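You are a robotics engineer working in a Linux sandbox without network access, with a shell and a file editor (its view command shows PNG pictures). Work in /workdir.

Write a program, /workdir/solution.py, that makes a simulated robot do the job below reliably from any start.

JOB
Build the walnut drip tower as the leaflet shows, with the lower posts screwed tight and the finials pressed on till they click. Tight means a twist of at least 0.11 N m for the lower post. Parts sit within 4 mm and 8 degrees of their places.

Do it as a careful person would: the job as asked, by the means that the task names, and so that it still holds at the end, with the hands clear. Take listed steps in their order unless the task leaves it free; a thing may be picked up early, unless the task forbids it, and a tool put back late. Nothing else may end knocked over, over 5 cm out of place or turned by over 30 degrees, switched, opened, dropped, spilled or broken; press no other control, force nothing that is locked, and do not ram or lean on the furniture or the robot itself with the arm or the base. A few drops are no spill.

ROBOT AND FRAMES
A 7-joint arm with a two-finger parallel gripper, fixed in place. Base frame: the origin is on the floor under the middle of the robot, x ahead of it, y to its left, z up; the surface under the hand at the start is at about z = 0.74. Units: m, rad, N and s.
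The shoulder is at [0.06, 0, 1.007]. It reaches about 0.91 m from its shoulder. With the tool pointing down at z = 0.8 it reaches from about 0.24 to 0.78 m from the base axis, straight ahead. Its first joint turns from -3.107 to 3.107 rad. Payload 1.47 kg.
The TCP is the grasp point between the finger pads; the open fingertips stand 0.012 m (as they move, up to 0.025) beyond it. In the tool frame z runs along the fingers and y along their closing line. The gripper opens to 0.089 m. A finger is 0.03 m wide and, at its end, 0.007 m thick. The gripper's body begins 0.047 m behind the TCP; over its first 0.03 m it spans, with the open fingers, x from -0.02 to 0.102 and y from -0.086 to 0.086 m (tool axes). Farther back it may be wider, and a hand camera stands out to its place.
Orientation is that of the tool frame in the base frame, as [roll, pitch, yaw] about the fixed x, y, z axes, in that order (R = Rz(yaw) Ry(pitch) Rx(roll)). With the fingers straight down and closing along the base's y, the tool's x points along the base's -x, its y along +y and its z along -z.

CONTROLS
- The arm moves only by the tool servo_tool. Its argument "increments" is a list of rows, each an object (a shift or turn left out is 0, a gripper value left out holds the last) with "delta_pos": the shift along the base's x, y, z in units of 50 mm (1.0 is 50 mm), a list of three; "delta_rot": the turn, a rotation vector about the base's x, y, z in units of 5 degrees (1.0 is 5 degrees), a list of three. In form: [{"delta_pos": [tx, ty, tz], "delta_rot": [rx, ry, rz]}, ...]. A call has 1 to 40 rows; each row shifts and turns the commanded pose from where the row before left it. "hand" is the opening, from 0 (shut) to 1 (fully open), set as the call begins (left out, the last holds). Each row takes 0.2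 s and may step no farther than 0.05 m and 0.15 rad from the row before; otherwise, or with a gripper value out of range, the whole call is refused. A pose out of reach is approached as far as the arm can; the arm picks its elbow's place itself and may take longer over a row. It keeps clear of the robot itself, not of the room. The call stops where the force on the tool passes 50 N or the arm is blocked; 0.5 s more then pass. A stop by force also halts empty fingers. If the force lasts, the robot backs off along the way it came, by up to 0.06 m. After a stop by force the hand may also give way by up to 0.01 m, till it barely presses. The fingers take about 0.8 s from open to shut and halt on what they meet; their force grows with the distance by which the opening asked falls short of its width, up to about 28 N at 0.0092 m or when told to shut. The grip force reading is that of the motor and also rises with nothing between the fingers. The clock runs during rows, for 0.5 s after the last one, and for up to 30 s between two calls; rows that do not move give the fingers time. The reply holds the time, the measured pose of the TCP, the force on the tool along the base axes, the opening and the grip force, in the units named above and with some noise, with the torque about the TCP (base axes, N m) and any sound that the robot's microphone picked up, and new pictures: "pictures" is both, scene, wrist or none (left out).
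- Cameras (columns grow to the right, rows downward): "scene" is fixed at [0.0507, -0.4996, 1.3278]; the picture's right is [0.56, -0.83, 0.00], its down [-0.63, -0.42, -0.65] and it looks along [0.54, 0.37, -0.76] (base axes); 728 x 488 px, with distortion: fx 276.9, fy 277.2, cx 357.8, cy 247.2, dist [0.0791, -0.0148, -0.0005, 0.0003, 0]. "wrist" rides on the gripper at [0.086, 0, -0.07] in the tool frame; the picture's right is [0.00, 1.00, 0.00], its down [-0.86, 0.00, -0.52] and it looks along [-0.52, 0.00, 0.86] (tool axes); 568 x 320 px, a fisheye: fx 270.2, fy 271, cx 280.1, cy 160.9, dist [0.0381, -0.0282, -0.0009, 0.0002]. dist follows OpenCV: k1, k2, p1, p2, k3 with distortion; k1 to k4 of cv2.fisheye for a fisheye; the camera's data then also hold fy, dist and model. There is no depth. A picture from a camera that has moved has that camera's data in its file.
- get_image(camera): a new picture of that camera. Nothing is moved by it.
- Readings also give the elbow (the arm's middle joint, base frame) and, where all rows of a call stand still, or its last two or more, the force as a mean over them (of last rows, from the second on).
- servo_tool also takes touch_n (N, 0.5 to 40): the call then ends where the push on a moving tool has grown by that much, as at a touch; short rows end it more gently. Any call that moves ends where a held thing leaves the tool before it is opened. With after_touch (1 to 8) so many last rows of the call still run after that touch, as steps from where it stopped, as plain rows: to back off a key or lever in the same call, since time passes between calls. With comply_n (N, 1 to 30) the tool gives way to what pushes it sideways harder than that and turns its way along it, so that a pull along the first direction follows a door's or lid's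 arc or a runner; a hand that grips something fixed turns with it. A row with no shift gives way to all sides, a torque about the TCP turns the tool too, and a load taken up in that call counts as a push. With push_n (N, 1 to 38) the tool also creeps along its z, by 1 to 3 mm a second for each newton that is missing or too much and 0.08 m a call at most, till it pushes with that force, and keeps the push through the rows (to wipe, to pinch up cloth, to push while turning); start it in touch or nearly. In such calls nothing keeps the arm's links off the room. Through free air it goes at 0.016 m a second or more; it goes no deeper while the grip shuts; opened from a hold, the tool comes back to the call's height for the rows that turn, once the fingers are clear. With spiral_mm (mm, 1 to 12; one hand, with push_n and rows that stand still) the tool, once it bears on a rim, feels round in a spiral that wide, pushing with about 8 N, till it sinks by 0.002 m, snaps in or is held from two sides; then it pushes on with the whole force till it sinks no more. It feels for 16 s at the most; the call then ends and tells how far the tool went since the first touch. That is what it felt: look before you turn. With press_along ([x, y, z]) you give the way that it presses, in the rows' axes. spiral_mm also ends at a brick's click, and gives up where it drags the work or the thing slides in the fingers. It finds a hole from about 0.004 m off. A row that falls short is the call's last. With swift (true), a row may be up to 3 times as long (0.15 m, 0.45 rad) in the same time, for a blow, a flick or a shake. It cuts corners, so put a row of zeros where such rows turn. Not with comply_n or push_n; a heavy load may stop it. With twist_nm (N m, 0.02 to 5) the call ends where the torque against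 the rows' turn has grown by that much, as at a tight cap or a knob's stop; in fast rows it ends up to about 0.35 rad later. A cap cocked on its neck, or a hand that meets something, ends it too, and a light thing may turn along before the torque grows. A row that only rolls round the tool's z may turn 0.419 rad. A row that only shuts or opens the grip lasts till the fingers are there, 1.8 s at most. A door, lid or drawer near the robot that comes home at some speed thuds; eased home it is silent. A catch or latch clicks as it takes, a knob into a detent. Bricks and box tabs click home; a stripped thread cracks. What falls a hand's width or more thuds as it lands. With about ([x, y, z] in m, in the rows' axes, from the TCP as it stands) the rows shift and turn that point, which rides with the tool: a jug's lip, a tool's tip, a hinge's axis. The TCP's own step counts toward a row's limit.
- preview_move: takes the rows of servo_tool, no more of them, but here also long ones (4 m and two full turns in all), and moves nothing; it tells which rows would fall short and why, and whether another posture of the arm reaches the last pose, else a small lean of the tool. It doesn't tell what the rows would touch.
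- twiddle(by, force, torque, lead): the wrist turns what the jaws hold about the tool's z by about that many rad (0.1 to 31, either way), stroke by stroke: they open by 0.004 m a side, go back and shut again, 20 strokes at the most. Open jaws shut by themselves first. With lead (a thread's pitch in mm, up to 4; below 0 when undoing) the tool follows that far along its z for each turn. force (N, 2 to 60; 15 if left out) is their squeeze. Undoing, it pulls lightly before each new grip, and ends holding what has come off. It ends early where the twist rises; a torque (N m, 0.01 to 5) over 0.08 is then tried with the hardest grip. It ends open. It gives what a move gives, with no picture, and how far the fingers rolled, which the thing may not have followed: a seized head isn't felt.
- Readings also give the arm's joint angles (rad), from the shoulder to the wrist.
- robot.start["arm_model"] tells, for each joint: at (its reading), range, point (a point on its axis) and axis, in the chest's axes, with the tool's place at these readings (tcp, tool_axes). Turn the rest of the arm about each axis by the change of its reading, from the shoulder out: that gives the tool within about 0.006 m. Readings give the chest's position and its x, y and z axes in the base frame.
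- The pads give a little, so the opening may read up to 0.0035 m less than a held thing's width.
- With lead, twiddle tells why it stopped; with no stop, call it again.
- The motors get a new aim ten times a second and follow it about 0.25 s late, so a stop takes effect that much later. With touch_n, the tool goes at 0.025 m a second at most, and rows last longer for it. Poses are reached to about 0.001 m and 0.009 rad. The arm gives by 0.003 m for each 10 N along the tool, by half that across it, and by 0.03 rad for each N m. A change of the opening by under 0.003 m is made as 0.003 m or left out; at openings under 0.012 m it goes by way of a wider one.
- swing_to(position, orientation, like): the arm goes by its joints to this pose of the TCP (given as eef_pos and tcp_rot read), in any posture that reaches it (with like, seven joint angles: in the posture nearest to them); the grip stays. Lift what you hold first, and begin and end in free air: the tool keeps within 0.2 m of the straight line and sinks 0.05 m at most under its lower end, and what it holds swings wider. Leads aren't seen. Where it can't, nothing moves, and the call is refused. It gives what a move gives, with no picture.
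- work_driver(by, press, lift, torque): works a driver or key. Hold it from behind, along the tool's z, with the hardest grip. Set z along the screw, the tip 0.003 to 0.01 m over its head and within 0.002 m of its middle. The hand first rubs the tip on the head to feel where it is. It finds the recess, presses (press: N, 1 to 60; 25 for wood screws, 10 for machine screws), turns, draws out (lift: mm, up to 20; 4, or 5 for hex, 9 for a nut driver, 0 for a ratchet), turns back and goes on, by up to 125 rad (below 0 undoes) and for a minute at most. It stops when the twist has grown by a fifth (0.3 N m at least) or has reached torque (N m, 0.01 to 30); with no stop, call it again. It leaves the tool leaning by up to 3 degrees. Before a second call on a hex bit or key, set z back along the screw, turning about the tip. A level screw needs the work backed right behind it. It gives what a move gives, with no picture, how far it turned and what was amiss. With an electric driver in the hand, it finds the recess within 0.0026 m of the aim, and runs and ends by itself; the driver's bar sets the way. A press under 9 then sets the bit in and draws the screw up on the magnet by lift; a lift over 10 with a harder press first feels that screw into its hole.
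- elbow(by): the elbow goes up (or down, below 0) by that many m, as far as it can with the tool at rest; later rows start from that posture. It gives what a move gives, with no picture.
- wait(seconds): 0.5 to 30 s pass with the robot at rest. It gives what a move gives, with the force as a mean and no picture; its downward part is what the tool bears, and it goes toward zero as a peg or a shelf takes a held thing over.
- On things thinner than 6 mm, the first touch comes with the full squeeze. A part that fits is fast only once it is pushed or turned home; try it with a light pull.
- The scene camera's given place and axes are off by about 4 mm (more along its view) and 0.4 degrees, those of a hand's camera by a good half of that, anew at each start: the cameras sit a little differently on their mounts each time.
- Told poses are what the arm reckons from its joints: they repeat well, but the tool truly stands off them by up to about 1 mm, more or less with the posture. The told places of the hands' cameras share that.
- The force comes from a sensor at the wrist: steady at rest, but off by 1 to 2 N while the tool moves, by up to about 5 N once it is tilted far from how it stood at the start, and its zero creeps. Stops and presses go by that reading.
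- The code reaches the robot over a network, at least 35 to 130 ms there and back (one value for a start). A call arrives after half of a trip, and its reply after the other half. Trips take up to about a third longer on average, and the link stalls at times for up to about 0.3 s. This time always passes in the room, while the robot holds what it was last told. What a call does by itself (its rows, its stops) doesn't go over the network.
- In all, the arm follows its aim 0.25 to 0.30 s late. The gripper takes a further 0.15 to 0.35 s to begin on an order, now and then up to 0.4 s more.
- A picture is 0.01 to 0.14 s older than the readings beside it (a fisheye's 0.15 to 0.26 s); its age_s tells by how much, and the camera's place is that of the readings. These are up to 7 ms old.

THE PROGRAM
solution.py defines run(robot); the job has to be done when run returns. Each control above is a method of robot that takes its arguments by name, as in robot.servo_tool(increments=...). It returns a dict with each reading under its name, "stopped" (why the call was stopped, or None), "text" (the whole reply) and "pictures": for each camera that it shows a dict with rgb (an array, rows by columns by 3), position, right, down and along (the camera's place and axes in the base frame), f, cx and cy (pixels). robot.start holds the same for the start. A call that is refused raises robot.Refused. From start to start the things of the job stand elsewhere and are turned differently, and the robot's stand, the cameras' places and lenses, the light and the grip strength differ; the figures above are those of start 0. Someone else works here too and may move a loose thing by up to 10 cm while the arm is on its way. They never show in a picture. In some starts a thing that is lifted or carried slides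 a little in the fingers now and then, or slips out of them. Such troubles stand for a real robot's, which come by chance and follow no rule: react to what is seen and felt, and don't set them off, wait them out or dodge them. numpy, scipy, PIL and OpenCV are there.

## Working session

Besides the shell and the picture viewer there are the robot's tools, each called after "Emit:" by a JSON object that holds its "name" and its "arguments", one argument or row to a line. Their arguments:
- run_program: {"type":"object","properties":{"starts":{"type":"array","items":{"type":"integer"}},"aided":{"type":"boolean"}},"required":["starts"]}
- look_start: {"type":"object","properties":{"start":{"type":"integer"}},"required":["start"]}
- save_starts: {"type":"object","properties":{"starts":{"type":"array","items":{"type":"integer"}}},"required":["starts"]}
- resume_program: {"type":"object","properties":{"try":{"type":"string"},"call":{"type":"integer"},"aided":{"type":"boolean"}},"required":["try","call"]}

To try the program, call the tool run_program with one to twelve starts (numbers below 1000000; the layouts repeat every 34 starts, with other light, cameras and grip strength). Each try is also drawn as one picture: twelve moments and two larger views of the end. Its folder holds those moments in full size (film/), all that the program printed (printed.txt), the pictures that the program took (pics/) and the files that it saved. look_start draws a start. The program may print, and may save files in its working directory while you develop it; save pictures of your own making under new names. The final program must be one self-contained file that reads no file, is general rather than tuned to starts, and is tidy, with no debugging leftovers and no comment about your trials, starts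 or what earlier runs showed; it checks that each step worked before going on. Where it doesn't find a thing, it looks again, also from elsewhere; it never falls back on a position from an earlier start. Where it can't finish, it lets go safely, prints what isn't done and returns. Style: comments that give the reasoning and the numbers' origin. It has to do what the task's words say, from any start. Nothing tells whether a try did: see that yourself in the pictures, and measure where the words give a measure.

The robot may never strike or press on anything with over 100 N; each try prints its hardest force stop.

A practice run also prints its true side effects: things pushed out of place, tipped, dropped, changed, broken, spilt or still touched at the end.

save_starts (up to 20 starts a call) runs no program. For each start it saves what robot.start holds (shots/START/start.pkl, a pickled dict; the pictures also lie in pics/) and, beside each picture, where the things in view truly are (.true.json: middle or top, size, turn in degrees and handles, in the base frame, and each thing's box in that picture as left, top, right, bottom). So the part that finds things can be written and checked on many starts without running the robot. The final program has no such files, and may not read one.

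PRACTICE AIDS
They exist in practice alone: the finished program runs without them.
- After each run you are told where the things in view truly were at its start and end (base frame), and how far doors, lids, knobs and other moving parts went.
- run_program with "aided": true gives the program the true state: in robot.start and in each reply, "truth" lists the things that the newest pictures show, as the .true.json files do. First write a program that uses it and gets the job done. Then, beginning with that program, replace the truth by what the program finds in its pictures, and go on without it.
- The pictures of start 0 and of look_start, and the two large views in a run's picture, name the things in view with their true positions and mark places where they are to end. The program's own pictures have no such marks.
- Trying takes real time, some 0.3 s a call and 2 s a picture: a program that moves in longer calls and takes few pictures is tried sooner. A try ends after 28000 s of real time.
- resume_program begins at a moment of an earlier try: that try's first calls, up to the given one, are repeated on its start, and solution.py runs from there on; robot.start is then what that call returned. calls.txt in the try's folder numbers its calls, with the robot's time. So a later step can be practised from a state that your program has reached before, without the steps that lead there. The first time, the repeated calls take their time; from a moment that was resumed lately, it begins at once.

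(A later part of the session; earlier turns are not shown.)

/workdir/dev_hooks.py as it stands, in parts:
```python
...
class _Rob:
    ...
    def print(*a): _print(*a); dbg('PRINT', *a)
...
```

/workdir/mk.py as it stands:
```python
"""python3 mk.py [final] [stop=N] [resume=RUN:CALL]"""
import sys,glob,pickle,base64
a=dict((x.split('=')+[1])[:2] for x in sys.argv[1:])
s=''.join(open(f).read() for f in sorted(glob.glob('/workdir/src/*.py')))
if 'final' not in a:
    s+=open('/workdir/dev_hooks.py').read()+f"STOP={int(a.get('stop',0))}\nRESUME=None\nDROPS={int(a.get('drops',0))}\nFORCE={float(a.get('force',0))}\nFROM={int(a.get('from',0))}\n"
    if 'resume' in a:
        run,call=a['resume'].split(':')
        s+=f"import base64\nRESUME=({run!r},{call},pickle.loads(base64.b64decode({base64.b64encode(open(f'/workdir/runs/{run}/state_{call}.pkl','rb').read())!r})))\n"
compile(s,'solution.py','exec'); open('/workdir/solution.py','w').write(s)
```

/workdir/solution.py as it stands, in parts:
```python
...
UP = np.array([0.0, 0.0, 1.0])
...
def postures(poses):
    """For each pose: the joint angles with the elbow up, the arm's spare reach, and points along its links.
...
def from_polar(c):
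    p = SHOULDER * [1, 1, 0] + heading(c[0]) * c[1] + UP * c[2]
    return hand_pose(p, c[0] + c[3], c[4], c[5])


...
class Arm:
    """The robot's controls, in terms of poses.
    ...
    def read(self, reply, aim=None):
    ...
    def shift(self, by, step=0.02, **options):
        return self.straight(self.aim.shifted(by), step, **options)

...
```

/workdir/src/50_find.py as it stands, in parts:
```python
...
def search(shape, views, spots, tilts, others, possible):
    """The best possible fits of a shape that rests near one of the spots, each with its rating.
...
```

View /workdir/v/a.png

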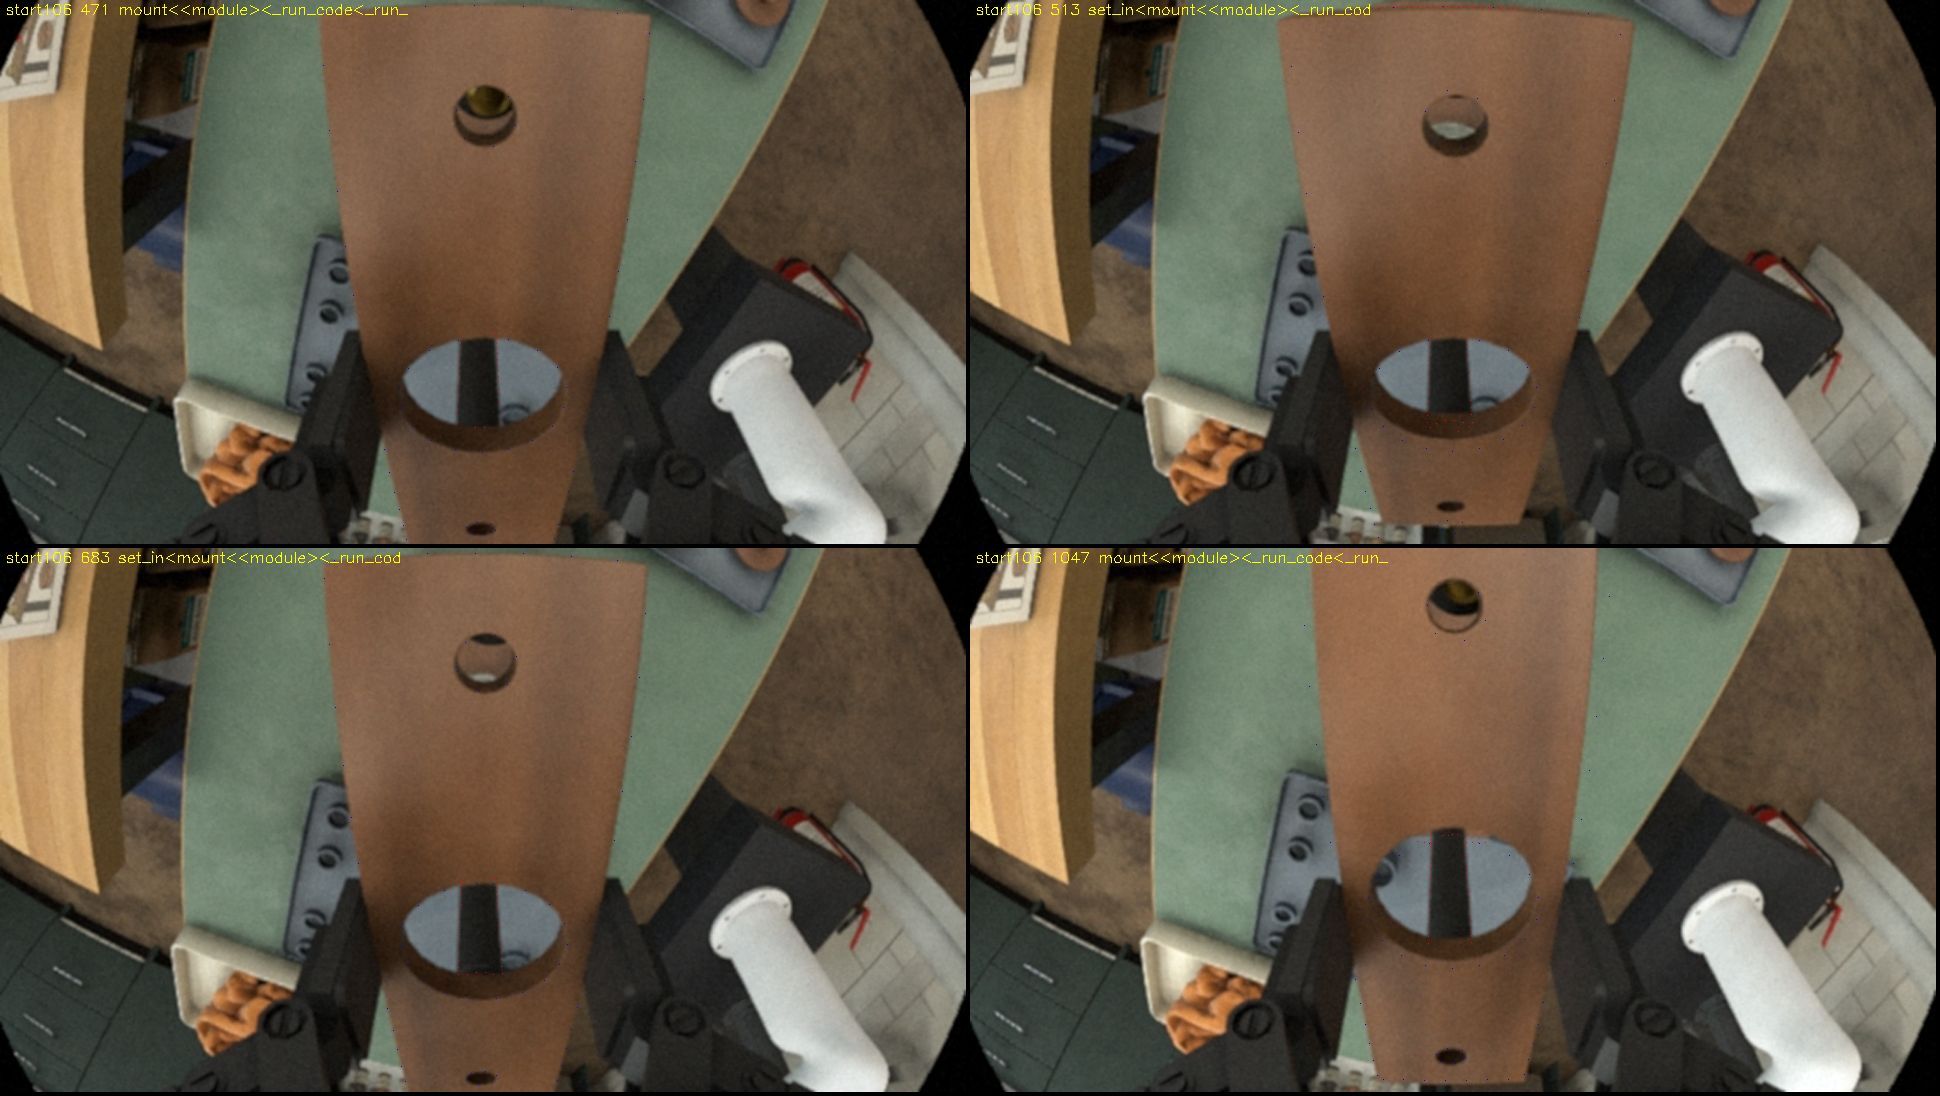

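```bash
cd /workdir; cat > /tmp/st.py <<'EOF'
import re,glob,numpy as np,collections
num=lambda s:np.array([float(x) for x in s.split()])
rows=collections.defaultdict(list)
for f in sorted(glob.glob('runs/02[2-8]_*/trace.txt')):
    step=None;prev=None;hold=None;first=False
    for l in open(f):
        m=re.search(r'==== step (\d+)',l)
        if m: step=int(m[1]);first=True;cur=None
        m=re.search(r'(hold|SLID) .* err \[([^\]]*)\]',l)
        if m: hold=num(m[2])
        m=re.search(r'refit \[([^\]]*)\] (\S+) support (\S+) err \[([^\]]*)\]',l)
        if m:
            d=num(m[1]);e=num(m[4])
            if first and hold is not None and step:
                cur=[f,np.linalg.norm((e-d-hold)[:2]),np.linalg.norm((e-hold)[:2]),np.linalg.norm(d[:2]),None];rows[step].append(cur);first=False
        if cur is not None if step else False:
            if cur[4] is None:
                if 'NOT IN' in l: cur[4]=0
                elif 'inserted' in l: cur[4]=1
for s in sorted(rows):
    a=np.array([r[1:] for r in rows[s] if r[4] is not None],float)
    print(s,len(a),'before',np.round(np.percentile(a[:,0],[50,90,100]),1),'after',np.round(np.percentile(a[:,1],[50,90,100]),1),'shift',np.round(np.percentile(a[:,2],[50,90,100]),1),'first ok',round(a[:,3].mean(),2))
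EOF
python3 /tmp/st.py; grep -n -E "PRINT|====" runs/028_start103/trace.txt | sed -n 1,60p | cut -c1-140
```

```text
1 30 before [0.7 1.5 2.2] after [0.9 1.4 2.2] shift [0.4 0.7 1.6] first ok 1.0
2 30 before [0.8 1.2 2.6] after [0.8 1.7 2.1] shift [0.7 1.2 1.3] first ok 0.97
3 29 before [ 0.7  1.3 20.9] after [ 0.7  1.1 20. ] shift [0.4 0.9 1.4] first ok 0.97
4 27 before [0.6 1.2 1.6] after [0.5 1.1 1.6] shift [0.3 0.4 0.7] first ok 1.0
5 27 before [0.6 1.2 1.6] after [0.9 2.2 2.7] shift [0.6 1.6 2.5] first ok 0.85
6 27 before [1.1 1.4 1.6] after [0.9 1.4 1.6] shift [0.4 0.6 1.2] first ok 1.0
7 24 before [1.  1.7 2. ] after [1.  1.5 2.1] shift [0.3 0.5 0.5] first ok 1.0
8 23 before [1.  1.7 3. ] after [1.  1.6 2.6] shift [0.3 0.6 0.7] first ok 1.0
9 23 before [0.6 1.1 1.6] after [0.6 1.2 1.7] shift [0.2 0.4 0.4] first ok 1.0
10 23 before [0.7 1.5 2.1] after [0.9 1.4 2.4] shift [0.3 0.7 1. ] first ok 1.0
11 23 before [0.9 1.6 2.3] after [1.  1.5 1.7] shift [0.4 0.9 1. ] first ok 0.96
12 26 before [1.  3.6 7.2] after [1.4 3.1 7. ] shift [0.9 1.9 3. ] first ok 0.81
13 22 before [0.7 1.4 2. ] after [1.1 1.9 2.6] shift [0.4 1.2 2. ] first ok 0.95
14 22 before [1.1 2.  2.6] after [1.1 1.9 2.5] shift [0.7 1.4 1.6] first ok 0.95
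15 26 before [1.  2.  2.6] after [1.2 1.9 2.1] shift [0.7 1.2 1.7] first ok 0.88
16 20 before [0.9 1.3 2.4] after [0.8 1.3 2.3] shift [0.2 0.4 1. ] first ok 1.0
17 20 before [0.9 1.4 1.6] after [1.  1.4 1.6] shift [0.3 0.4 0.7] first ok 1.0
18 20 before [1.  1.6 2.1] after [1.  1.5 2.4] shift [0.3 0.4 0.6] first ok 1.0
8:[36 83] ==== step 1 lower post cpu 77 q3 0.197
26:[60 257] ==== step 2 lower post cpu 83 q3 0.188
44:[85 405] ==== step 3 carafe cpu 89 q3 0.347
61:[108 450] ==== step 4 carafe cover cpu 98 q3 -0.017
77:[131 492] ==== step 5 shelf cpu 106 q3 0.056
92:[153 536] ==== step 6 seat ring cpu 116 q3 0.035
107:[174 572] ==== step 7 brew glass cpu 122 q3 0.23
123:[196 614] ==== step 8 stone filter cpu 129 q3 0.14
138:[218 659] ==== step 9 shower dish cpu 137 q3 0.33
153:[238 696] ==== step 10 upper post cpu 145 q3 0.302
168:[259 733] ==== step 11 upper post cpu 150 q3 0.166
184:[280 773] ==== step 12 shelf cpu 156 q3 0.45
200:[303 816] ==== step 13 finial cpu 163 q3 0.11
207:[315 839] PRINT Step 13: the finial has slipped out of the fingers.
219:[350 927] ==== step 13 finial cpu 194 q3 -0.195
226:[360 945] PRINT Step 13: the fingers have missed the finial.
239:[396 1032] ==== step 13 finial cpu 222 q3 -0.236
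252:[427 1094] ==== step 14 finial cpu 231 q3 0.049
265:[449 1147] PRINT Step 14: the finial was laid down to be taken anew.
284:[502 1268] ==== step 14 finial cpu 272 q3 0.461
299:[529 1322] ==== step 15 seat ring cpu 279 q3 -0.337
315:[552 1363] ==== step 16 drip valve cpu 288 q3 0.038
330:[574 1406] ==== step 17 water glass cpu 294 q3 0.038
345:[596 1445] ==== step 18 lid cpu 299 q3 0.063
```

```bash
cd /workdir; grep -n -E "PRINT" runs/028_start117/trace.txt | cut -c1-140; cat src/30_arm.py | sed -n 1,330p
```

```text
29:[86 306] PRINT Step 1: the lower post has slipped out of the fingers.
89:[174 747] PRINT Step 3: the carafe has slipped out of the fingers.
119:[218 896] PRINT Step 4: the carafe cover isn't where it was.
255:[412 1412] PRINT Step 12: the shelf isn't where it was.
297:[479 1604] PRINT Step 14: the finial needs another grasp.
327:[531 1746] PRINT Step 16: the drip valve can't be grasped where it is.
340:[551 1804] PRINT Step 16: the drip valve needs another grasp.


# ----------------------------------------------------------- hand and arm

TABLE = 0.74
SHOULDER = np.array([0.06, 0.0, 1.007])
FULL_OPENING = 0.089
LINK_RADIUS = 0.07
FLIP = np.diag([1.0, -1.0, -1.0])
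# The hand camera in the tool frame; its columns are right, down and along.
LENS = Pose([0.086, 0, -0.07], [[0, -0.8556, -0.5176], [1, 0, 0], [0, -0.5176, 0.8556]])
LENS_TILT = 31.2 * DEG


def hand_pose(p, yaw, lean=0.0, roll=0.0):
    """The hand pointing down, its camera on the side yaw; a lean lifts the camera."""
    return Pose(p, Rotation.from_euler("ZXY", [yaw, roll, -lean]).as_matrix() @ FLIP)


def hand_angles(pose):
    yaw, roll, pitch = Rotation.from_matrix(pose.R @ FLIP).as_euler("ZXY")
    return yaw, -pitch, roll


def outward(p):
    return bearing(p - SHOULDER)


def tip_depth(width):
    """How far the fingertips stand beyond the TCP: they swing on 55 mm links."""
    return np.sqrt(0.055 ** 2 - (width / 2 - 0.009) ** 2) - 0.030


def hand_balls(width):
    """The hand as balls (x, y, z, radius) in the tool frame; the fingertips come first."""
    tip, pad = tip_depth(width), width / 2
    # Along their edges the points are so close that a tray's rim can't pass between them.
    edges = [(x, 0) for x in np.linspace(-0.015, 0.015, 9)] + list(product((-0.015, 0.015), np.arange(4, 21, 4) * MM))
    balls = [(x, side * (pad + y), tip - z, 0.0) for side in (-1, 1)
             for x, z in edges + [(0, 0.007), (0, 0.014)] for y in np.linspace(0, 0.007 + z / 6, 2 if z else 3)]
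    for side in (-1, 1):
        for x in (-0.01, 0, 0.01):
            balls += [(x, side * (pad + 0.006), tip - 0.025, 0.006), (x, side * (pad + 0.009), tip - 0.039, 0.009)]
        balls += [(0, side * (pad + 0.016), tip - 0.058, 0.016), (0, side * (pad + 0.028), tip - 0.08, 0.015)]
    balls += [(0, y, -0.07, 0.024) for y in (-0.032, -0.011, 0.011, 0.032)]
    balls += [(0, y, z, 0.036) for y in (-0.02, 0.02) for z in (-0.095, -0.13)]
    balls += [(0, 0, z, 0.044) for z in (-0.17, -0.21, -0.25)]
    balls += [(-0.043, 0, -0.088, 0.024), (-0.043, 0, -0.113, 0.024)]          # sensor box
    balls += [(0.05, 0, -0.115, 0.012), (0.07, 0, -0.10, 0.012), (0.093, 0, -0.081, 0.025)]  # camera
    return np.array(balls)


def postures(poses):
    """For each pose: the joint angles with the elbow up, the arm's spare reach, and points along its links.

    Link lengths are those of robot.start["arm_model"]. The wrist lies 0.247 m
    behind the TCP and 0.076 m to the side, in the plane of forearm and tool.
    """
    def dot(a, b):
        return (a * b).sum(1)

    def link(slope):
        return out * np.sin(slope)[:, None] + UP * np.cos(slope)[:, None]

    upper, fore = np.hypot(0.0525, 0.293), np.hypot(0.0775, 0.3425)
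    p, x, z = np.array([(pose.p - SHOULDER, pose.R[:, 0], pose.axis) for pose in poses]).swapaxes(0, 1)
    forearm = unit(p * [1, 1, 0])
    for _ in range(8):
        side = unit(forearm - dot(forearm, z)[:, None] * z)
        wrist = p - 0.247 * z - 0.076 * side
        out, span = unit(wrist * [1, 1, 0]), np.linalg.norm(wrist, axis=1)
        slope, d = np.arccos(wrist[:, 2] / span), np.clip(span, 0.06, upper + fore)
        first = slope - np.arccos(np.minimum(1, (upper ** 2 + d * d - fore ** 2) / (2 * upper * d)))
        second = slope + np.arccos(np.minimum(1, (fore ** 2 + d * d - upper ** 2) / (2 * fore * d))) + 0.2225
        before, forearm = forearm, link(second)
    normal, hinge = np.cross(UP, out), np.cross(side, z)
    q = np.array([bearing(out.T), first - 0.1773, 0 * first, second - first + 0.1773,
                  np.arctan2(dot(np.cross(normal, hinge), forearm), dot(normal, hinge)),
                  np.arccos(np.clip(dot(forearm, z), -1, 1)), np.arctan2(dot(np.cross(side, x), z), dot(side, x))])
    # Keep off the mast behind the shoulder, the joints' limits, and the straight wrist, where the arm has to whirl.
    usable = ((abs(q[0]) < 1.8) & (q[3] < 3.08) & (abs(q[4]) < 1.9) & (q[5] > 0.3) & (q[5] < 2.9) & (abs(q[6]) < 2.9)
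              & (dot(before, forearm) > np.cos(0.05)))
    elbow = upper * link(first)
    links = SHOULDER + np.concatenate([np.linspace(0 * elbow, elbow, 5, axis=1), np.linspace(elbow, wrist, 7, axis=1)], 1)
    return Postures(q.T, np.where(usable, upper + fore - span, -1.0), links)


Postures = namedtuple("Postures", "angles spare links")


def to_polar(pose):
    """Bearing, distance and height from the shoulder's axis, and the hand's angles to that bearing."""
    yaw, lean, roll = hand_angles(pose)
    v = pose.p - SHOULDER
    return np.array([bearing(v), np.hypot(*v[:2]), pose.p[2], wrap(yaw - bearing(v)), lean, roll])


def from_polar(c):
    p = SHOULDER * [1, 1, 0] + heading(c[0]) * c[1] + UP * c[2]
    return hand_pose(p, c[0] + c[3], c[4], c[5])


def polar_span(a, b):
    """The length of the way between two polar poses, and the hand's turn on it."""
    d = b - a
    return (np.linalg.norm([d[0] * max(a[1], b[1]), d[1], d[2]]),
            np.linalg.norm([d[0] + d[3], d[4], d[5]]) + abs(d[5]) / 2)


def arc(start, end, step, swing=0.14):
    """Poses from start to end that go round the shoulder and never wind the wrist past its stop."""
    a, b = to_polar(start), to_polar(end)
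    count = int(np.ceil(max(*np.divide(polar_span(a, b), (step, swing)), 1e-6)))
    return [from_polar(a + (b - a) * k / count) for k in range(1, count + 1)]


def backed(hand, distance):
    return hand.shifted(-hand.axis * distance)


def detours(end):
    """Places by which to leave or reach a pose: higher, nearer the robot, with the hand as it is or straight."""
    c = to_polar(end)
    heights = [c[2] + 0.025, c[2] + 0.06] + [z for z in (0.94, 1.01, 1.08, 1.15, 1.22, 1.3) if z > c[2] + 0.08]
    radii = [c[1]] + [r for r in (c[1] - 0.04, 0.55, 0.45, 0.32) if r < c[1] - 0.03]
    attitudes = [c[3:]] + [[0, lean, 0] for lean in (0, 0.5) if np.linalg.norm(c[3:] - [0, lean, 0]) > 0.45]
    return ([backed(end, 0.04), backed(end, 0.08)]
            + [from_polar([c[0], r, z, *angles]) for z, r, angles in product(heights, radii, attitudes)])


def shafts(low, high):
    """Places a hand's length from the high end of a way, between which a carried part can rise or sink."""
    heights = [z for z in (low.p[2], low.p[2] + 0.05, low.p[2] + 0.12) if z < high.p[2] - 0.05] + [high.p[2] + 0.005]
    return [Pose([*(high.p + 0.15 * heading(angle))[:2], z], high.R)
            for angle in np.arange(0, 6.2, 45 * DEG) for z in heights if len(heights) > 1]


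def line(start, end, step):
    shift, swing = end.p - start.p, turn_between(start.R, end.R)
    count = int(np.ceil(max(np.linalg.norm(shift) / step, np.linalg.norm(swing) / 0.14, 1e-6)))
    return [start.nudged(np.r_[shift, swing] * k / count) for k in range(1, count + 1)]


class Trouble(Exception):
    """A step did not go as it should."""


class Stopped(Trouble):
    """The arm did not get where it was sent."""


class Lost(Trouble):
    """A part is not where it was thought to be."""

    def __init__(self, message, thing):
        super().__init__(message)
        self.thing = thing


class Room:
    """What the arm has to keep clear of."""

    def __init__(self):
        self.fixtures, self.loose, self.tower = [], [], []
        self.doubtful = []          # what the arm keeps clear of, though it may not be there
        self.table, self.bins = None, []
        self.whim = 0.0             # how much chance has a say in the plans, so that one that failed isn't repeated

    @property
    def things(self):
        return self.fixtures + self.loose + self.tower

    def gaps(self, poses, balls, ignore=()):
        """For each pose, how near the arm and the hand's balls come to anything, up to 5 cm; -1 out of reach."""
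        arm = postures(poses)
        hands = np.array([pose.R for pose in poses]) @ balls[:, :3].T + np.array([pose.p for pose in poses])[..., None]
        gaps = np.full(len(poses), 0.05)
        for centres, radii in ((hands, balls[:, 3]), (arm.links.swapaxes(1, 2), np.full(arm.links.shape[1], LINK_RADIUS))):
            gaps = np.minimum(gaps, (centres[:, 2] - radii).min(1) - TABLE)
            low, high = (centres - radii).min(2), (centres + radii).max(2)
            for thing in self.things + self.doubtful:
                near = ((low < thing.box[1] + np.maximum(gaps, 0)[:, None]) & (high > thing.box[0] - np.maximum(gaps, 0)[:, None])).all(1)
                if near.any() and thing not in ignore:
                    gaps[near] = np.minimum(gaps[near], (thing.distance(centres[near].swapaxes(1, 2)) - radii).min(1))
        return np.where(arm.spare > 0.001, gaps, -1.0)

    def gap(self, poses, balls, ignore=()):
        return self.gaps(poses, balls, ignore).min()

    def elbow_room(self, arm):
        """For each of some postures, how far the elbow may stray before the forearm meets the tower."""
        shares = np.linspace(1, 0, 7)[:-1]
        rooms = [((thing.distance(arm.links[:, 5:-1]) - LINK_RADIUS) / shares).min(1) for thing in self.tower]
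        return np.min(rooms + [np.ones(len(arm.links))], 0)

    def peril(self, poses):
        """How far poses are into the zone where a part that fell would be gone: the table's margin and the bins."""
        points = np.array([pose.p for pose in poses]) * [1, 1, 0] + UP * (TABLE + 0.05)
        depths = [self.table.distance(points + UP * 0.05)] + [-box.distance(points) for box in self.bins]
        return np.maximum(np.max(depths, 0) + 0.06, 0)

    def route(self, start, goal, balls, ignore=(), laden=False):
        """The legs of a short, free way, or None. Legs are checked only once the shortest way leads over them."""
        ends = np.array([start.p, goal.p])
        tight = np.maximum(self.gaps([start, goal], balls, ignore), -0.004)

        def toll(poses):
            """A way may be as tight as its ends are there; farther on it needs 8 mm, and should have 3 cm."""
            gaps = self.gaps(poses, balls, ignore)
            away = np.linalg.norm(np.array([pose.p for pose in poses])[:, None] - ends, axis=2)
            # At the very edge of the postures that are planned with, the arm may stand just beyond it.
            gaps[(gaps == -1) & (away[:, 0] < 0.04) & (tight[0] == -0.004)] = 0.008
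            needed = np.minimum(0.008, (np.minimum(0.7 * tight, tight - MM) + 0.15 * away).min(1))
            wanted = np.minimum(0.03, (tight + 0.3 * away).min(1))
            risk = laden and max(0, self.peril(poses).max() - self.peril([start, goal]).max() - 0.005)
            return np.inf if (gaps < needed).any() else 25 * max(0, (wanted - gaps).max()) + min(5 * risk, 0.35)

        low, high = sorted((start, goal), key=lambda end: end.p[2])
        extras = shafts(low, high) if laden else []
        if not extras and toll(arc(start, goal, 0.012, 0.07)) == 0:
            return [(start, goal)]
        stops = [start, goal] + [pose for pose in detours(start) + detours(goal) + extras if toll([pose]) < 0.4]
        polar = [to_polar(stop) for stop in stops]
        costs = np.array([[np.dot(polar_span(a, b), (1, 0.08)) + 0.02 for a in polar] for b in polar])
        # A part is carried low, where a fall would do the least harm.
        heights = np.array([max(stop.p[2] - low.p[2], 0) for stop in stops])
        costs *= 1 + laden * 5 * (heights + heights[:, None])
        checked = set()
        while len(checked) < 1600:
            lengths, before = dijkstra(costs, indices=0, return_predecessors=True)
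            if np.isinf(lengths[1]):
                break
            way = [1]
            while way[0]:
                way.insert(0, before[way[0]])
            legs = [leg for leg in zip(way, way[1:]) if leg not in checked]
            if not legs:
                return [(stops[a], stops[b]) for a, b in zip(way, way[1:])]
            # Legs mostly fail at the ends of a way, and grossly, which a coarse look shows sooner.
            a, b = min(legs, key=min)
            checked |= {(a, b), (b, a)}
            extra = toll(arc(stops[a], stops[b], 0.06, 0.4))
            if np.isfinite(extra):
                extra = toll(arc(stops[a], stops[b], 0.012, 0.07))
            costs[a, b] = costs[b, a] = costs[a, b] + extra
            # Where one leg is blocked, others from the same stops mostly are, so other stops get their turn.
            costs[[a, b]] += 0.01 * np.isinf(extra)
        return None


class Arm:
    """The robot's controls, in terms of poses.

    Rows move the commanded pose, and the joints settle up to 0.6 mm off it, now
    to this side, now to that. So aim, the estimate of that pose, follows the
    readings only slowly; going by each reading would double the scatter.
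    """

    def __init__(self, robot):
        self.robot, self.heard = robot, ""
        self.read(robot.start)

    def read(self, reply, aim=None):
        self.reply = reply
        self.pose = Pose(reply["eef_pos"], Rotation.from_euler("xyz", reply["tcp_rot"]).as_matrix())
        self.width = reply["gripper_width"]
        # Where the upper arm passes the vertical, the first and third joints may each take half a turn.
        self.wound = abs(reply["joint angles"][2]) > 1.2
        self.force = np.array(reply.get("mean force", reply["wrist_force"]))
        self.stopped = reply["stopped"]
        self.heard += "".join(row for row in reply["text"].splitlines() if row.startswith("heard"))
        self.aim = self.pose
        if aim and not self.stopped:
            miss = np.r_[self.pose.p - aim.p, turn_between(aim.R, self.pose.R)]
            if np.linalg.norm(miss[:3]) < 2.5 * MM and np.linalg.norm(miss[3:]) < 0.02:
                self.aim = aim.nudged(0.3 * miss)

    def follow(self, poses, rest=0, width=None, look=False, **options):
        """Go through poses, one row each, then rest for some rows. True if nothing stopped the arm."""
        poses = list(poses)
        poses += [poses[-1] if poses else self.aim] * rest
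        if width is not None:
            options["hand"] = float(np.clip(width / FULL_OPENING, 0, 1))
        while poses:
            # A call has 40 rows at most; where another follows, two of them let the arm catch up.
            part, poses = (poses, []) if len(poses) <= 40 else (poses[:38] + poses[37:38] * 2, poses[38:])
            rows = [{} if new is old else {"delta_pos": ((new.p - old.p) / 0.05).tolist(),
                                           "delta_rot": (turn_between(old.R, new.R) / (5 * DEG)).tolist()}
                    for old, new in zip([self.aim] + part, part)]
            if look and not poses:
                options["pictures"] = "wrist"
            self.read(self.robot.servo_tool(increments=rows, **options), part[-1])
            if self.stopped:
                return False
            if poses:
                poses[:1] = line(self.aim, poses[0], 0.048)
        return True

    def straight(self, goal, step=0.02, **options):
        return self.follow(line(self.aim, goal, step), **options)

    def shift(self, by, step=0.02, **options):
        return self.straight(self.aim.shifted(by), step, **options)

    def grip(self, width, **options):
        self.follow([], rest=1, width=width, **options)

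    def unwind(self, pose):
        """Go to a pose by the joints, into the posture with which the ways are planned."""
        orientation = Rotation.from_matrix(pose.R).as_euler("xyz")
        with suppress(self.robot.Refused):
            self.read(self.robot.swing_to(position=pose.p.tolist(), orientation=orientation.tolist(),
                                          like=postures([pose]).angles[0].tolist()))

    def lift_elbow(self):
        """Long moves let the elbow drift sideways, and the ways are planned with it on top."""
        if np.linalg.norm(self.reply["elbow"] - postures([self.pose]).links[0, 4]) > 0.05:
            self.read(self.robot.elbow(by=0.15))
```

```bash
cd /workdir; grep -n "SWING" runs/028_*/trace.txt | cut -c1-170; cat dev_hooks.py
```

```text
runs/028_start101/trace.txt:1:[2 5]     SWING q [-0.34, -0.56, -0.01] None
runs/028_start103/trace.txt:1:[2 5]     SWING q [0.42, -0.55, 0.03] None
runs/028_start105/trace.txt:1:[2 5]     SWING q [0.86, -0.56, 0.02] None
runs/028_start106/trace.txt:1:[2 4]     SWING q [0.14, -0.55, 0.0] None
runs/028_start106/trace.txt:377:[879 1681]     SWING q [0.97, 0.01, -1.3] None
runs/028_start106/trace.txt:379:[882 1688]     SWING q [0.94, 0.02, -1.28] None
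runs/028_start108/trace.txt:1:[2 4]     SWING q [1.3, -0.56, 0.03] None
runs/028_start111/trace.txt:1:[2 5]     SWING q [-0.02, -0.55, 0.0] None
runs/028_start112/trace.txt:1:[2 5]     SWING q [-0.31, -0.55, -0.0] None
runs/028_start114/trace.txt:1:[2 4]     SWING q [-0.65, -0.55, -0.02] None
runs/028_start116/trace.txt:1:[2 4]     SWING q [1.52, -0.56, 0.03] None
runs/028_start117/trace.txt:1:[2 5]     SWING q [0.18, -0.55, 0.0] None
runs/028_start73/trace.txt:1:[2 5]     SWING q [-0.76, -0.55, 0.01] None
runs/028_start73/trace.txt:6:[16 30]     SWING q [-1.24, 0.0, 1.16] None
runs/028_start90/trace.txt:1:[2 5]     SWING q [0.56, -0.55, 0.0] None


# ======== development hooks (not part of the final program)
import pickle, time, sys, os, json, traceback
np.set_printoptions(precision=1, suppress=True, linewidth=200)
_HL = [HOLDERS[k] for k in (BREW_GLASS, VALVE, WATER_GLASS)]
_SH = {s.name: s for s in sum(LISTING, [BASE, TRAY, COLLAR, RIBS])}
def _pack(t):
    if t is None: return None
    sh = t.shape
    key = sh.name if sh.name in _SH else (('holder', _HL.index(sh)) if sh in _HL else (type(sh).__name__, sh.name, tuple(sh.half * 2000)))
    return key, t.pose.p.copy(), t.pose.R.copy(), getattr(t, 'rating', None)
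def _unpack(k):
    if k is None: return None
    key, p, R, rating = k
    sh = _SH[key] if isinstance(key, str) else _HL[key[1]] if key[0] == 'holder' else {'Tray': Tray, 'Board': Board}[key[0]](key[1], key[2], [], None)
    if type(sh) is Tray and sh is not TRAY:
        R = R @ turn(UP * np.pi / 2 * (sh.half[0] > sh.half[1])); sh = TRAY
    t = Thing(sh, Pose(p, R), rating or 0)
    return t
def _state(b):
    return dict(fix=b.camera.fix.copy(), gain=b.camera.gain, fixtures=[_pack(t) for t in b.room.fixtures], loose=[_pack(t) for t in b.room.loose],
                tower=[_pack(t) for t in b.room.tower], held=_pack(b.held), table=_pack(b.room.table))
def _restore(b, s):
    b.camera.fix, b.camera.gain = s['fix'], s['gain']
    b.room.fixtures, b.room.loose, b.room.tower = ([_unpack(k) for k in s[n]] for n in ('fixtures', 'loose', 'tower'))
    b.held = _unpack(s['held'])
    b.trays = [t for t in b.room.fixtures if isinstance(t.shape, Tray)]
    b.holders = [t for t in b.room.fixtures if t.shape in _HL]; b.misses = []
    b.room.table = _unpack(s.get('table'))
    b.room.bins = [t for t in b.room.fixtures if t.shape.name == 'bin']
LOG, TR = [], []
def dbg(*a):
    TR.append(f"[{_R.n} {_R.t:.0f}] " + ' '.join(str(x) for x in a))
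class _Rob:
    def __init__(s, r): s.r, s.n, s.t, s.start, s.Refused = r, 0, 0, r.start, r.Refused
    def __getattr__(s, k):
        def f(**kw):
            out = getattr(s.r, k)(**kw); s.n += 1; s.t = out.get('time', s.t)
            txt = out['text']
            extra = [l.split(';')[0].replace('the force on the tool changed by as much as was asked', 'touch') for l in txt.split('\n') if not l.startswith(('hardest', 'stops so', 'time', 'eef', 'tcp', 'joint', 'elbow:', 'chest', 'ft_t', 'grip', 'pict', 'truth', 'wrist_f', 'mean f', 'strokes', 'wrist', 'scene'))]
            if 'elbow' in out and 'eef_pos' in out:
                _p = Pose(out['eef_pos'], Rotation.from_euler('xyz', out['tcp_rot']).as_matrix()); _e = np.linalg.norm(out['elbow'] - postures([_p]).links[0, 4])
                if k == 'elbow': dbg('    elbow', round(s.e * 1000), '->', round(_e * 1000), 'q', np.round(out['joint angles'][:3], 2).tolist())
                s.e = _e
            if k == 'swing_to': dbg('    SWING q', np.round(out['joint angles'][:3], 2).tolist(), out['stopped'])
            if k == 'elbow': pass
            elif extra and 'eef_pos' in out: dbg('   ', k, round(out['eef_pos'][2] * 1000, 1), np.array(out['wrist_force']), ' / '.join(extra)[:200])
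            return out
        return f
def _wrap(name, before=None, after=None):
    old = getattr(Builder, name)
    def new(self, *a, **k):
        ctx = before(self, *a, **k) if before else None
        out = old(self, *a, **k)
        if after: after(self, out, ctx, *a, **k)
        return out
    setattr(Builder, name, new)
def _view(b, v, c):
    f = sys._getframe(2); names = []
    while f and len(names) < 4:
        if f.f_code.co_name not in ('new', 'go', '<listcomp>', 'rise', 'carry', 'build', 'run', '_run'): names.append(f.f_code.co_name)
        f = f.f_back
    LOG.append(dict(n=_R.n, tag='<'.join(names), pic={k: x for k, x in v.picture.items() if k != 'rgb'}, jpg=cv2.imencode('.png', v.picture['rgb'])[1],
                    p=v.hand.p, R=v.hand.R, w=v.width, truth=b.arm.reply.get('truth'), state=_state(b)))
_wrap('view', after=_view)
def _mount(b, step):
    dbg('==== step', len(b.room.tower), step.shape.name, 'cpu', round(time.process_time()), 'q3', b.arm.reply['joint angles'][2])
    pickle.dump(_state(b), open(f'state_{_R.n}.pkl', 'wb')); _flush()
    return len(b.room.tower)
def _truth(b, t):
    """error of a believed thing against the truth (mm), if aided"""
    key = {'lower post': 'lower post', 'upper post': 'upper post', 'carafe': 'drip carafe', 'lid': 'tower lid'}.get(t.shape.name, t.shape.name)
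    c = [u for u in b.arm.reply.get('truth') or [] if key in u['name']]
    if not c: return ''
    u = min(c, key=lambda u: np.linalg.norm(u['centre'] - t.middle)); e = (t.middle - u['centre']) * 1000
    return f"err {e} truetilt {u['tilt']}" if np.linalg.norm(e) < 40 else ''
def _mounted(b, o, c, step, *a):
    t = b.room.tower[-1]; rel = b.room.tower[0].pose.local(t.middle) * 1000 - [step.side * 72, 0, step.seat + t.shape.height * 500]
    dbg('placed', step.shape.name, rel, 'tilt', round(t.pose.tilt / DEG, 1), _truth(b, t))
_wrap('mount', _mount)
_wrap('inspect', after=_mounted)
def _desc(b, t): return f"{t.middle * 1000} tilt {t.pose.tilt / DEG:.0f} r {t.rating:.2f} {_truth(b, t) or 'NOT TRUE'}"
_wrap('hunt', lambda b, l: dbg('hunt', l.shape.name, l.middle * 1000, 'cpu', round(time.process_time())), lambda b, o, c, l: dbg('  FOUND', _desc(b, o), 'cpu', round(time.process_time())))
_wrap('look_close', lambda b, t: (pickle.dump((_pack(t), _state(b), len(LOG)), open(f'close_{_R.n}.pkl', 'wb')), _flush()), lambda b, o, c, t: dbg('  close', len(o), t.shape.name, _desc(b, t)))
_wrap('track_down', after=lambda b, o, c, *a: dbg('  tracked', o.shape.name, _desc(b, o)))
_wrap('untangle', lambda b, w: dbg('  UNTANGLE', b.arm.pose.p * 1000, np.round(b.arm.reply['joint angles'][:3], 2).tolist()))
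_wrap('put_in_holder', after=lambda b, o, c, t: o and dbg('  in holder', t.shape.name))
_wrap('nudge', after=lambda b, o, c, t: dbg('  nudge', t.shape.name, o))
_wrap('set_down', lambda b, p: dbg('  set down at tilt', round(p[0].tilt / DEG)))
_wrap('grip', lambda b, plan: dbg('plan', plan.thing.shape.name, 'pick', np.array(hand_angles(plan.pick @ plan.grasp.hand)) / DEG, 'cost', round(plan.grasp.cost, 2), round(plan.cost, 2), 'at', plan.thing.middle * 1000, 'tilt', round(plan.thing.pose.tilt / DEG)))
_wrap('remeasure', after=lambda b, o, c, t, v: dbg('  remeasure', t.shape.name, len(v), o and f'{(o.middle - t.middle) * 1000} tilt {o.pose.tilt / DEG:.1f} r {o.rating:.2f} z {o.pose.p[2] * 1000:.1f}'))
_wrap('grounded', after=lambda b, o, c, t, v: dbg('  grounded', (o.middle - t.middle) * 1000, _truth(b, o)))
_wrap('check_hold', lambda b, *a: b.grasp.hand.inverse(), lambda b, o, c, *a: dbg('  SLID' if o else '  hold', (b.held.pose.p - c.p) * 1000, turn_between(c.R, b.held.pose.R) / DEG, 'w', b.arm.width, _truth(b, b.carried())))
_wrap('refit_tower', lambda b, v: b.room.tower[0], lambda b, o, c, v: dbg('  refit', (b.room.tower[0].pose.p - c.pose.p) * 1000, round(wrap(b.room.tower[0].pose.yaw - c.pose.yaw) / DEG, 2), 'support', o and round(o, 2), _truth(b, b.room.tower[0])))
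_wrap('insert', after=lambda b, o, c, seat, *a: dbg('  inserted' if o else '  NOT IN', (b.carried().pose.p - seat.p) * 1000, b.arm.force, np.array(hand_angles(b.arm.pose)) / DEG))
def _stock(b, o, c):
    dbg('fix', b.camera.fix * 1000, 'trays', len(b.trays), 'holders', [((t.middle * 1000).round().astype(int).tolist(), round(float(t.rating), 2)) for t in b.room.fixtures if t.shape in _HL], 'clutter', [(t.shape.half[:2] * 2000).round().tolist() for t in b.room.fixtures if t.shape.name == 'bin'])
    dbg(' | '.join(f"{t.shape.name[:9]} {t.rating:.2f}" + (f" tilt {t.pose.tilt / DEG:.0f}" if t.pose.tilt > .06 else '') for t in b.room.loose))
_wrap('take_stock', after=_stock)
_g = Arm.grip
def _grip(a, w, **k):
    _g(a, w, **k); dbg('    grip', round(w * 1000, 1), '->', round(a.width * 1000, 1), a.reply['grip_force'], a.force)
Arm.grip = _grip
def _flush(): open('trace.txt', 'w').write('\n'.join(TR) + '\n')
_move = Builder.move
ARMED = []
def _dropmove(b, poses, **o):
    if ARMED and b.held and sys._getframe(3).f_code.co_name == 'carry':
        ARMED.pop(); k = _RNG.integers(1, max(len(poses) - 1, 2))
        b.arm.follow(poses[:k]); part = b.carried()
        b.arm.follow(poses[k:k + 3], width=b.arm.width + 0.007); b.arm.read(b.robot.wait(seconds=0.6)); b.arm.grip(0.0)
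        dbg('  FORCED DROP', part.shape.name, 'row', k, 'of', len(poses), 'foot', part.pose.p * 1000)
        b.held = Thing(part.shape, b.arm.pose.inverse() @ part.pose.shifted((b.arm.pose.p - (part.pose @ b.grasp.hand).p) * .5))
        return _move(b, [], rest=1)
    return _move(b, poses, **o)
Builder.move = _dropmove
def _drops(b):
    base = b.room.tower[0]; OUT = []
    for k in _RNG.permutation(18)[:DROPS]:
        step = STEPS[k]; b.room.tower = [base]
        if np.linalg.norm((b.arm.pose.p - base.pose.p)[:2]) < 0.25 or b.arm.pose.p[2] < 1.2: b.withdraw()
        for s in STEPS[:k]: b.room.tower.append(Thing(s.shape, b.seat(s)))
        parts = [t for t in b.in_turn() if t.shape is step.shape and t.pose.tilt < .1]
        places = spins(step.shape, b.seat(step))
        plan = parts and b.plan(parts[0], places, step.hover * MM)
        if not plan: continue
        try:
            b.take(plan); ARMED.append(1); b.arm.heard = ''
            b.carry(places, step.hover * MM, plan.grasp)
        except Lost as l:
            if 'slipped' not in str(l): dbg(l); continue
            b.room.tower = [base]; n0 = len(LOG)
            b.look_round(l.thing.middle * [1, 1, 0] + UP * TABLE)
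            r = b.robot.get_image(camera='scene'); T = r['truth']
            key = {'carafe': 'drip carafe', 'lid': 'tower lid'}.get(step.shape.name, step.shape.name)
            c = [u for u in T + [u for L in LOG[n0:] for u in L['truth']] if u['name'].endswith(key) and all(np.linalg.norm(u['centre'] - t.middle) > .008 for t in b.room.loose if t.shape is step.shape) and all(np.linalg.norm(np.subtract(u['centre'], o['u']['centre'])) > .008 for o in OUT if o['u'])]
            u = min(c, key=lambda u: np.linalg.norm((u['centre'] - l.thing.middle)[:2])) if c else None
            OUT.append(dict(k=int(k), near=l.thing.middle, views=(n0, len(LOG)), u=u, T=T, scene=r['pictures']['scene'], state=_state(b)))
            print('DROP', key, 'h', round(l.thing.pose.p[2] * 1000 - 740), u and ('went', round(np.linalg.norm((u['centre'] - l.thing.middle)[:2]) * 1000), 'z', round(u['centre'][2] * 1000 - 740), 'tilt', u['tilt']), b.arm.heard.replace('heard: ', ''))
            if u: b.room.fixtures.append(Thing(Board('bin2', [step.shape.bound * 2000] * 2 + [(u['centre'][2] - TABLE) * 2000], [], None), Pose([*u['centre'][:2], TABLE])))
        except Trouble as t:
            dbg(t)
            if b.held: b.let_go()
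        ARMED.clear(); pickle.dump(OUT, open('drops.pkl', 'wb'))
    b.room.tower = [base]; b.survey(offset=5)
    pickle.dump(OUT, open('drops.pkl', 'wb'))
    raise KeyboardInterrupt
_run = run
def run(robot):
    global _R, print
    _R = _Rob(robot); _print = print
    def print(*a): _print(*a); dbg('PRINT', *a)
    if RESUME:
        _R.n = RESUME[1]
        Builder.take_stock = lambda b: _restore(b, RESUME[2])
    global _RNG
    _RNG = np.random.default_rng(int(abs((robot.start['pictures'].get('scene') or {'position': [0.1]})['position'][0]) * 1e6))
    def drops(b):
        try: _drops(b)
        except Trouble as t: dbg(traceback.format_exc()); raise KeyboardInterrupt
    if DROPS: Builder.clear_way = drops
    if FORCE:
        old_take = Builder.take; done = set()
        def take(b, plan):
            old_take(b, plan)
            if plan.thing.shape is b.step.shape and len(b.room.tower) not in done:
                done.add(len(b.room.tower))
                if _RNG.uniform() < FORCE and len(b.room.tower) >= FROM: ARMED.append(1)
        Builder.take = take
    if STOP < 0:
        def stop(b):
            pickle.dump(_state(b), open('state_0.pkl', 'wb'))
            import resource; dbg('mem', resource.getrusage(0).ru_maxrss / 1000, 'cpu', time.process_time())
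            raise KeyboardInterrupt
        Builder.clear_way = stop
    elif STOP:
        old = Builder.mount
        def mount(b, step):
            if len(b.room.tower) > STOP: raise KeyboardInterrupt
            return old(b, step)
        Builder.mount = mount
    try: _run(_R)
    except KeyboardInterrupt: pass
    except Exception: dbg(traceback.format_exc()); _print(traceback.format_exc()[-400:])
    _flush(); pickle.dump(LOG, open('log.pkl', 'wb'))
```

```bash
cd /workdir; cp -r src /tmp/src_bak6; python3 mk.py final; cat >> solution.py <<'EOF'


def run(robot):
    arm = Arm(robot)
    q = lambda: (np.round(arm.reply["joint angles"], 2).tolist(), np.round(arm.pose.p, 3).tolist(), arm.reply["time"])
    arm.shift(UP * (1.25 - arm.pose.p[2]), 0.045, width=0.0)
    spot = from_polar([0.2, 0.42, 1.25, 0, 0, 0])
    def swing(pose, flip):
        like = postures([pose]).angles[0]; like[0] -= flip; like[2] += flip
        try:
            arm.read(robot.swing_to(position=pose.p.tolist(), orientation=Rotation.from_matrix(pose.R).as_euler("xyz").tolist(), like=like.tolist()))
            print("swing", flip, np.round(like[:3], 2), q())
        except robot.Refused as e:
            print("refused", flip, str(e)[:200])
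    for flip in (1.3, 2.7):
        for other in (from_polar([0.2, 0.42, 1.25, 0, 0, 0]), from_polar([0.2, 0.42, 1.28, 0, 0, 0]), from_polar([0.2, 0.36, 1.25, 0, 0, 0]), from_polar([0.2, 0.30, 1.25, 0, 0, 0])):
            swing(from_polar([0.2, 0.46, 1.25, 0, 0, 0]), 0)
            swing(spot, flip)
            swing(other, 0)
            print()
EOF
```

```text
(no output)
```

Emit:
{"name": "run_program", "arguments": {
  "starts": [0],
  "aided": true
}}

```text
start 0: the program ran to its end; ended at 61 s after 25 calls; force stops 0; side effects: none; picture: runs/029_start0/film.png
truly, at the start (base frame, m): walnut tower base middle [0.454, -0.121, 0.754], turned -158.0 degrees; upper post middle [0.556, 0.085, 0.82], turned -90.0 degrees; tower shelf middle [0.544, -0.425, 0.758], turned -90.0 degrees; white seat ring middle [0.384, -0.355, 0.754], turned -90.0 degrees; upper post middle [0.556, 0.03, 0.82], turned -90.0 degrees; tower shelf middle [0.462, -0.425, 0.758], turned -90.0 degrees; white seat ring middle [0.384, -0.43, 0.754], turned -90.0 degrees; drip carafe middle [0.466, 0.205, 0.796], turned -90.0 degrees; carafe cover middle [0.371, 0.22, 0.753], turned -90.0 degrees; brew glass middle [0.421, 0.038, 0.793], turned 109.0 degrees; stone filter middle [0.339, 0.101, 0.775], turned 156.0 degrees; shower dish middle [0.254, -0.095, 0.748], turned 44.0 degrees; drip valve middle [0.337, -0.6, 0.754], turned 111.0 degrees; water glass middle [0.28, 0.211, 0.794], turned 5.0 degrees; tower lid middle [0.308, -0.4, 0.76], turned -90.0 degrees; lower post middle [0.556, 0.24, 0.824], turned -90.0 degrees
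truly, at the end (base frame, m): walnut tower base middle [0.454, -0.121, 0.754], turned -158.0 degrees; upper post middle [0.556, 0.085, 0.82], turned -90.0 degrees; tower shelf middle [0.544, -0.425, 0.758], turned -90.0 degrees; white seat ring middle [0.384, -0.355, 0.754], turned -90.0 degrees; upper post middle [0.556, 0.03, 0.82], turned -90.0 degrees; tower shelf middle [0.462, -0.425, 0.758], turned -90.0 degrees; white seat ring middle [0.384, -0.43, 0.754], turned -90.0 degrees; drip carafe middle [0.466, 0.205, 0.796], turned -90.0 degrees; carafe cover middle [0.371, 0.22, 0.753], turned -90.0 degrees; brew glass middle [0.421, 0.038, 0.793], turned 109.0 degrees; stone filter middle [0.339, 0.101, 0.775], turned 156.0 degrees; shower dish middle [0.254, -0.095, 0.748], turned 44.0 degrees; drip valve middle [0.337, -0.6, 0.754], turned 111.0 degrees; water glass middle [0.28, 0.211, 0.794], turned 5.0 degrees; tower lid middle [0.308, -0.4, 0.76], turned -90.0 degrees; lower post middle [0.556, 0.24, 0.824], turned -90.0 degrees
swing 0 [0.2  0.18 0.  ] ([0.29, 0.18, -0.11, 0.98, 0.02, 1.99, -0.02], [0.511, 0.091, 1.25], 5.4)
swing 1.3 [-1.1  0.   1.3] ([-0.88, 0.01, 1.09, 1.19, -0.01, 1.94, 0.01], [0.472, 0.084, 1.25], 7.6)
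swing 0 [0.2 0.  0. ] ([-0.88, 0.01, 1.09, 1.19, -0.01, 1.94, 0.01], [0.472, 0.083, 1.25], 9.6)

swing 0 [0.2  0.18 0.  ] ([0.2, 0.18, -0.0, 0.97, 0.0, 1.99, 0.0], [0.511, 0.091, 1.25], 11.6)
swing 1.3 [-1.1  0.   1.3] ([-0.91, 0.01, 1.13, 1.19, -0.01, 1.95, 0.01], [0.471, 0.084, 1.25], 13.8)
swing 0 [0.2 0.1 0. ] ([0.21, 0.1, -0.01, 0.97, 0.0, 2.08, 0.0], [0.471, 0.083, 1.28], 16.0)

swing 0 [0.2  0.18 0.  ] ([0.2, 0.18, -0.01, 0.96, 0.0, 2.0, 0.0], [0.511, 0.091, 1.25], 16.9)
swing 1.3 [-1.1  0.   1.3] ([-0.9, 0.01, 1.1, 1.19, -0.0, 1.94, 0.0], [0.472, 0.083, 1.25], 19.1)
swing 0 [ 0.2  -0.21  0.  ] ([0.18, -0.21, 0.02, 1.42, 0.0, 1.93, -0.0], [0.413, 0.071, 1.251], 21.2)

swing 0 [0.2  0.18 0.  ] ([0.18, 0.18, 0.03, 0.96, -0.0, 2.0, 0.0], [0.511, 0.092, 1.25], 22.5)
swing 1.3 [-1.1  0.   1.3] ([-0.89, -0.0, 1.09, 1.2, 0.0, 1.94, 0.0], [0.472, 0.084, 1.25], 24.7)
swing 0 [ 0.2 -0.4  0. ] ([0.19, -0.4, 0.0, 1.59, 0.0, 1.95, -0.0], [0.354, 0.059, 1.25], 26.7)

swing 0 [0.2  0.18 0.  ] ([0.19, 0.18, 0.02, 0.98, -0.0, 1.99, 0.0], [0.511, 0.091, 1.25], 28.2)
swing 2.7 [-2.5  0.   2.7] ([-1.99, -0.01, 2.18, 1.19, 0.01, 1.94, -0.0], [0.472, 0.083, 1.25], 31.9)
swing 0 [0.2 0.  0. ] ([-1.98, -0.0, 2.18, 1.19, 0.0, 1.94, 0.0], [0.472, 0.084, 1.25], 35.1)

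swing 0 [0.2  0.18 0.  ] ([0.15, 0.17, 0.06, 0.98, -0.01, 1.99, 0.01], [0.51, 0.092, 1.25], 38.4)
swing 2.7 [-2.5  0.   2.7] ([-1.97, -0.0, 2.17, 1.2, 0.0, 1.94, -0.0], [0.472, 0.084, 1.25], 42.0)
swing 0 [0.2 0.1 0. ] ([0.15, 0.1, 0.06, 0.96, -0.0, 2.08, 0.01], [0.471, 0.083, 1.28], 45.3)

swing 0 [0.2  0.18 0.  ] ([0.15, 0.18, 0.06, 0.97, -0.01, 2.0, 0.01], [0.511, 0.092, 1.25], 46.2)
swing 2.7 [-2.5  0.   2.7] ([-1.9, 0.01, 2.11, 1.21, -0.01, 1.94, 0.01], [0.471, 0.083, 1.249], 49.9)
swing 0 [ 0.2  -0.21  0.  ] ([0.19, -0.21, 0.01, 1.42, -0.0, 1.93, -0.0], [0.413, 0.072, 1.25], 53.0)

swing 0 [0.2  0.18 0.  ] ([0.18, 0.18, 0.02, 0.98, -0.0, 1.99, 0.0], [0.511, 0.092, 1.25], 54.3)
swing 2.7 [-2.5  0.   2.7] ([-2.02, -0.01, 2.21, 1.19, 0.01, 1.94, -0.0], [0.472, 0.083, 1.25], 58.0)
swing 0 [ 0.2 -0.4  0. ] ([0.19, -0.4, 0.01, 1.59, 0.0, 1.95, 0.0], [0.354, 0.06, 1.25], 61.3)
```

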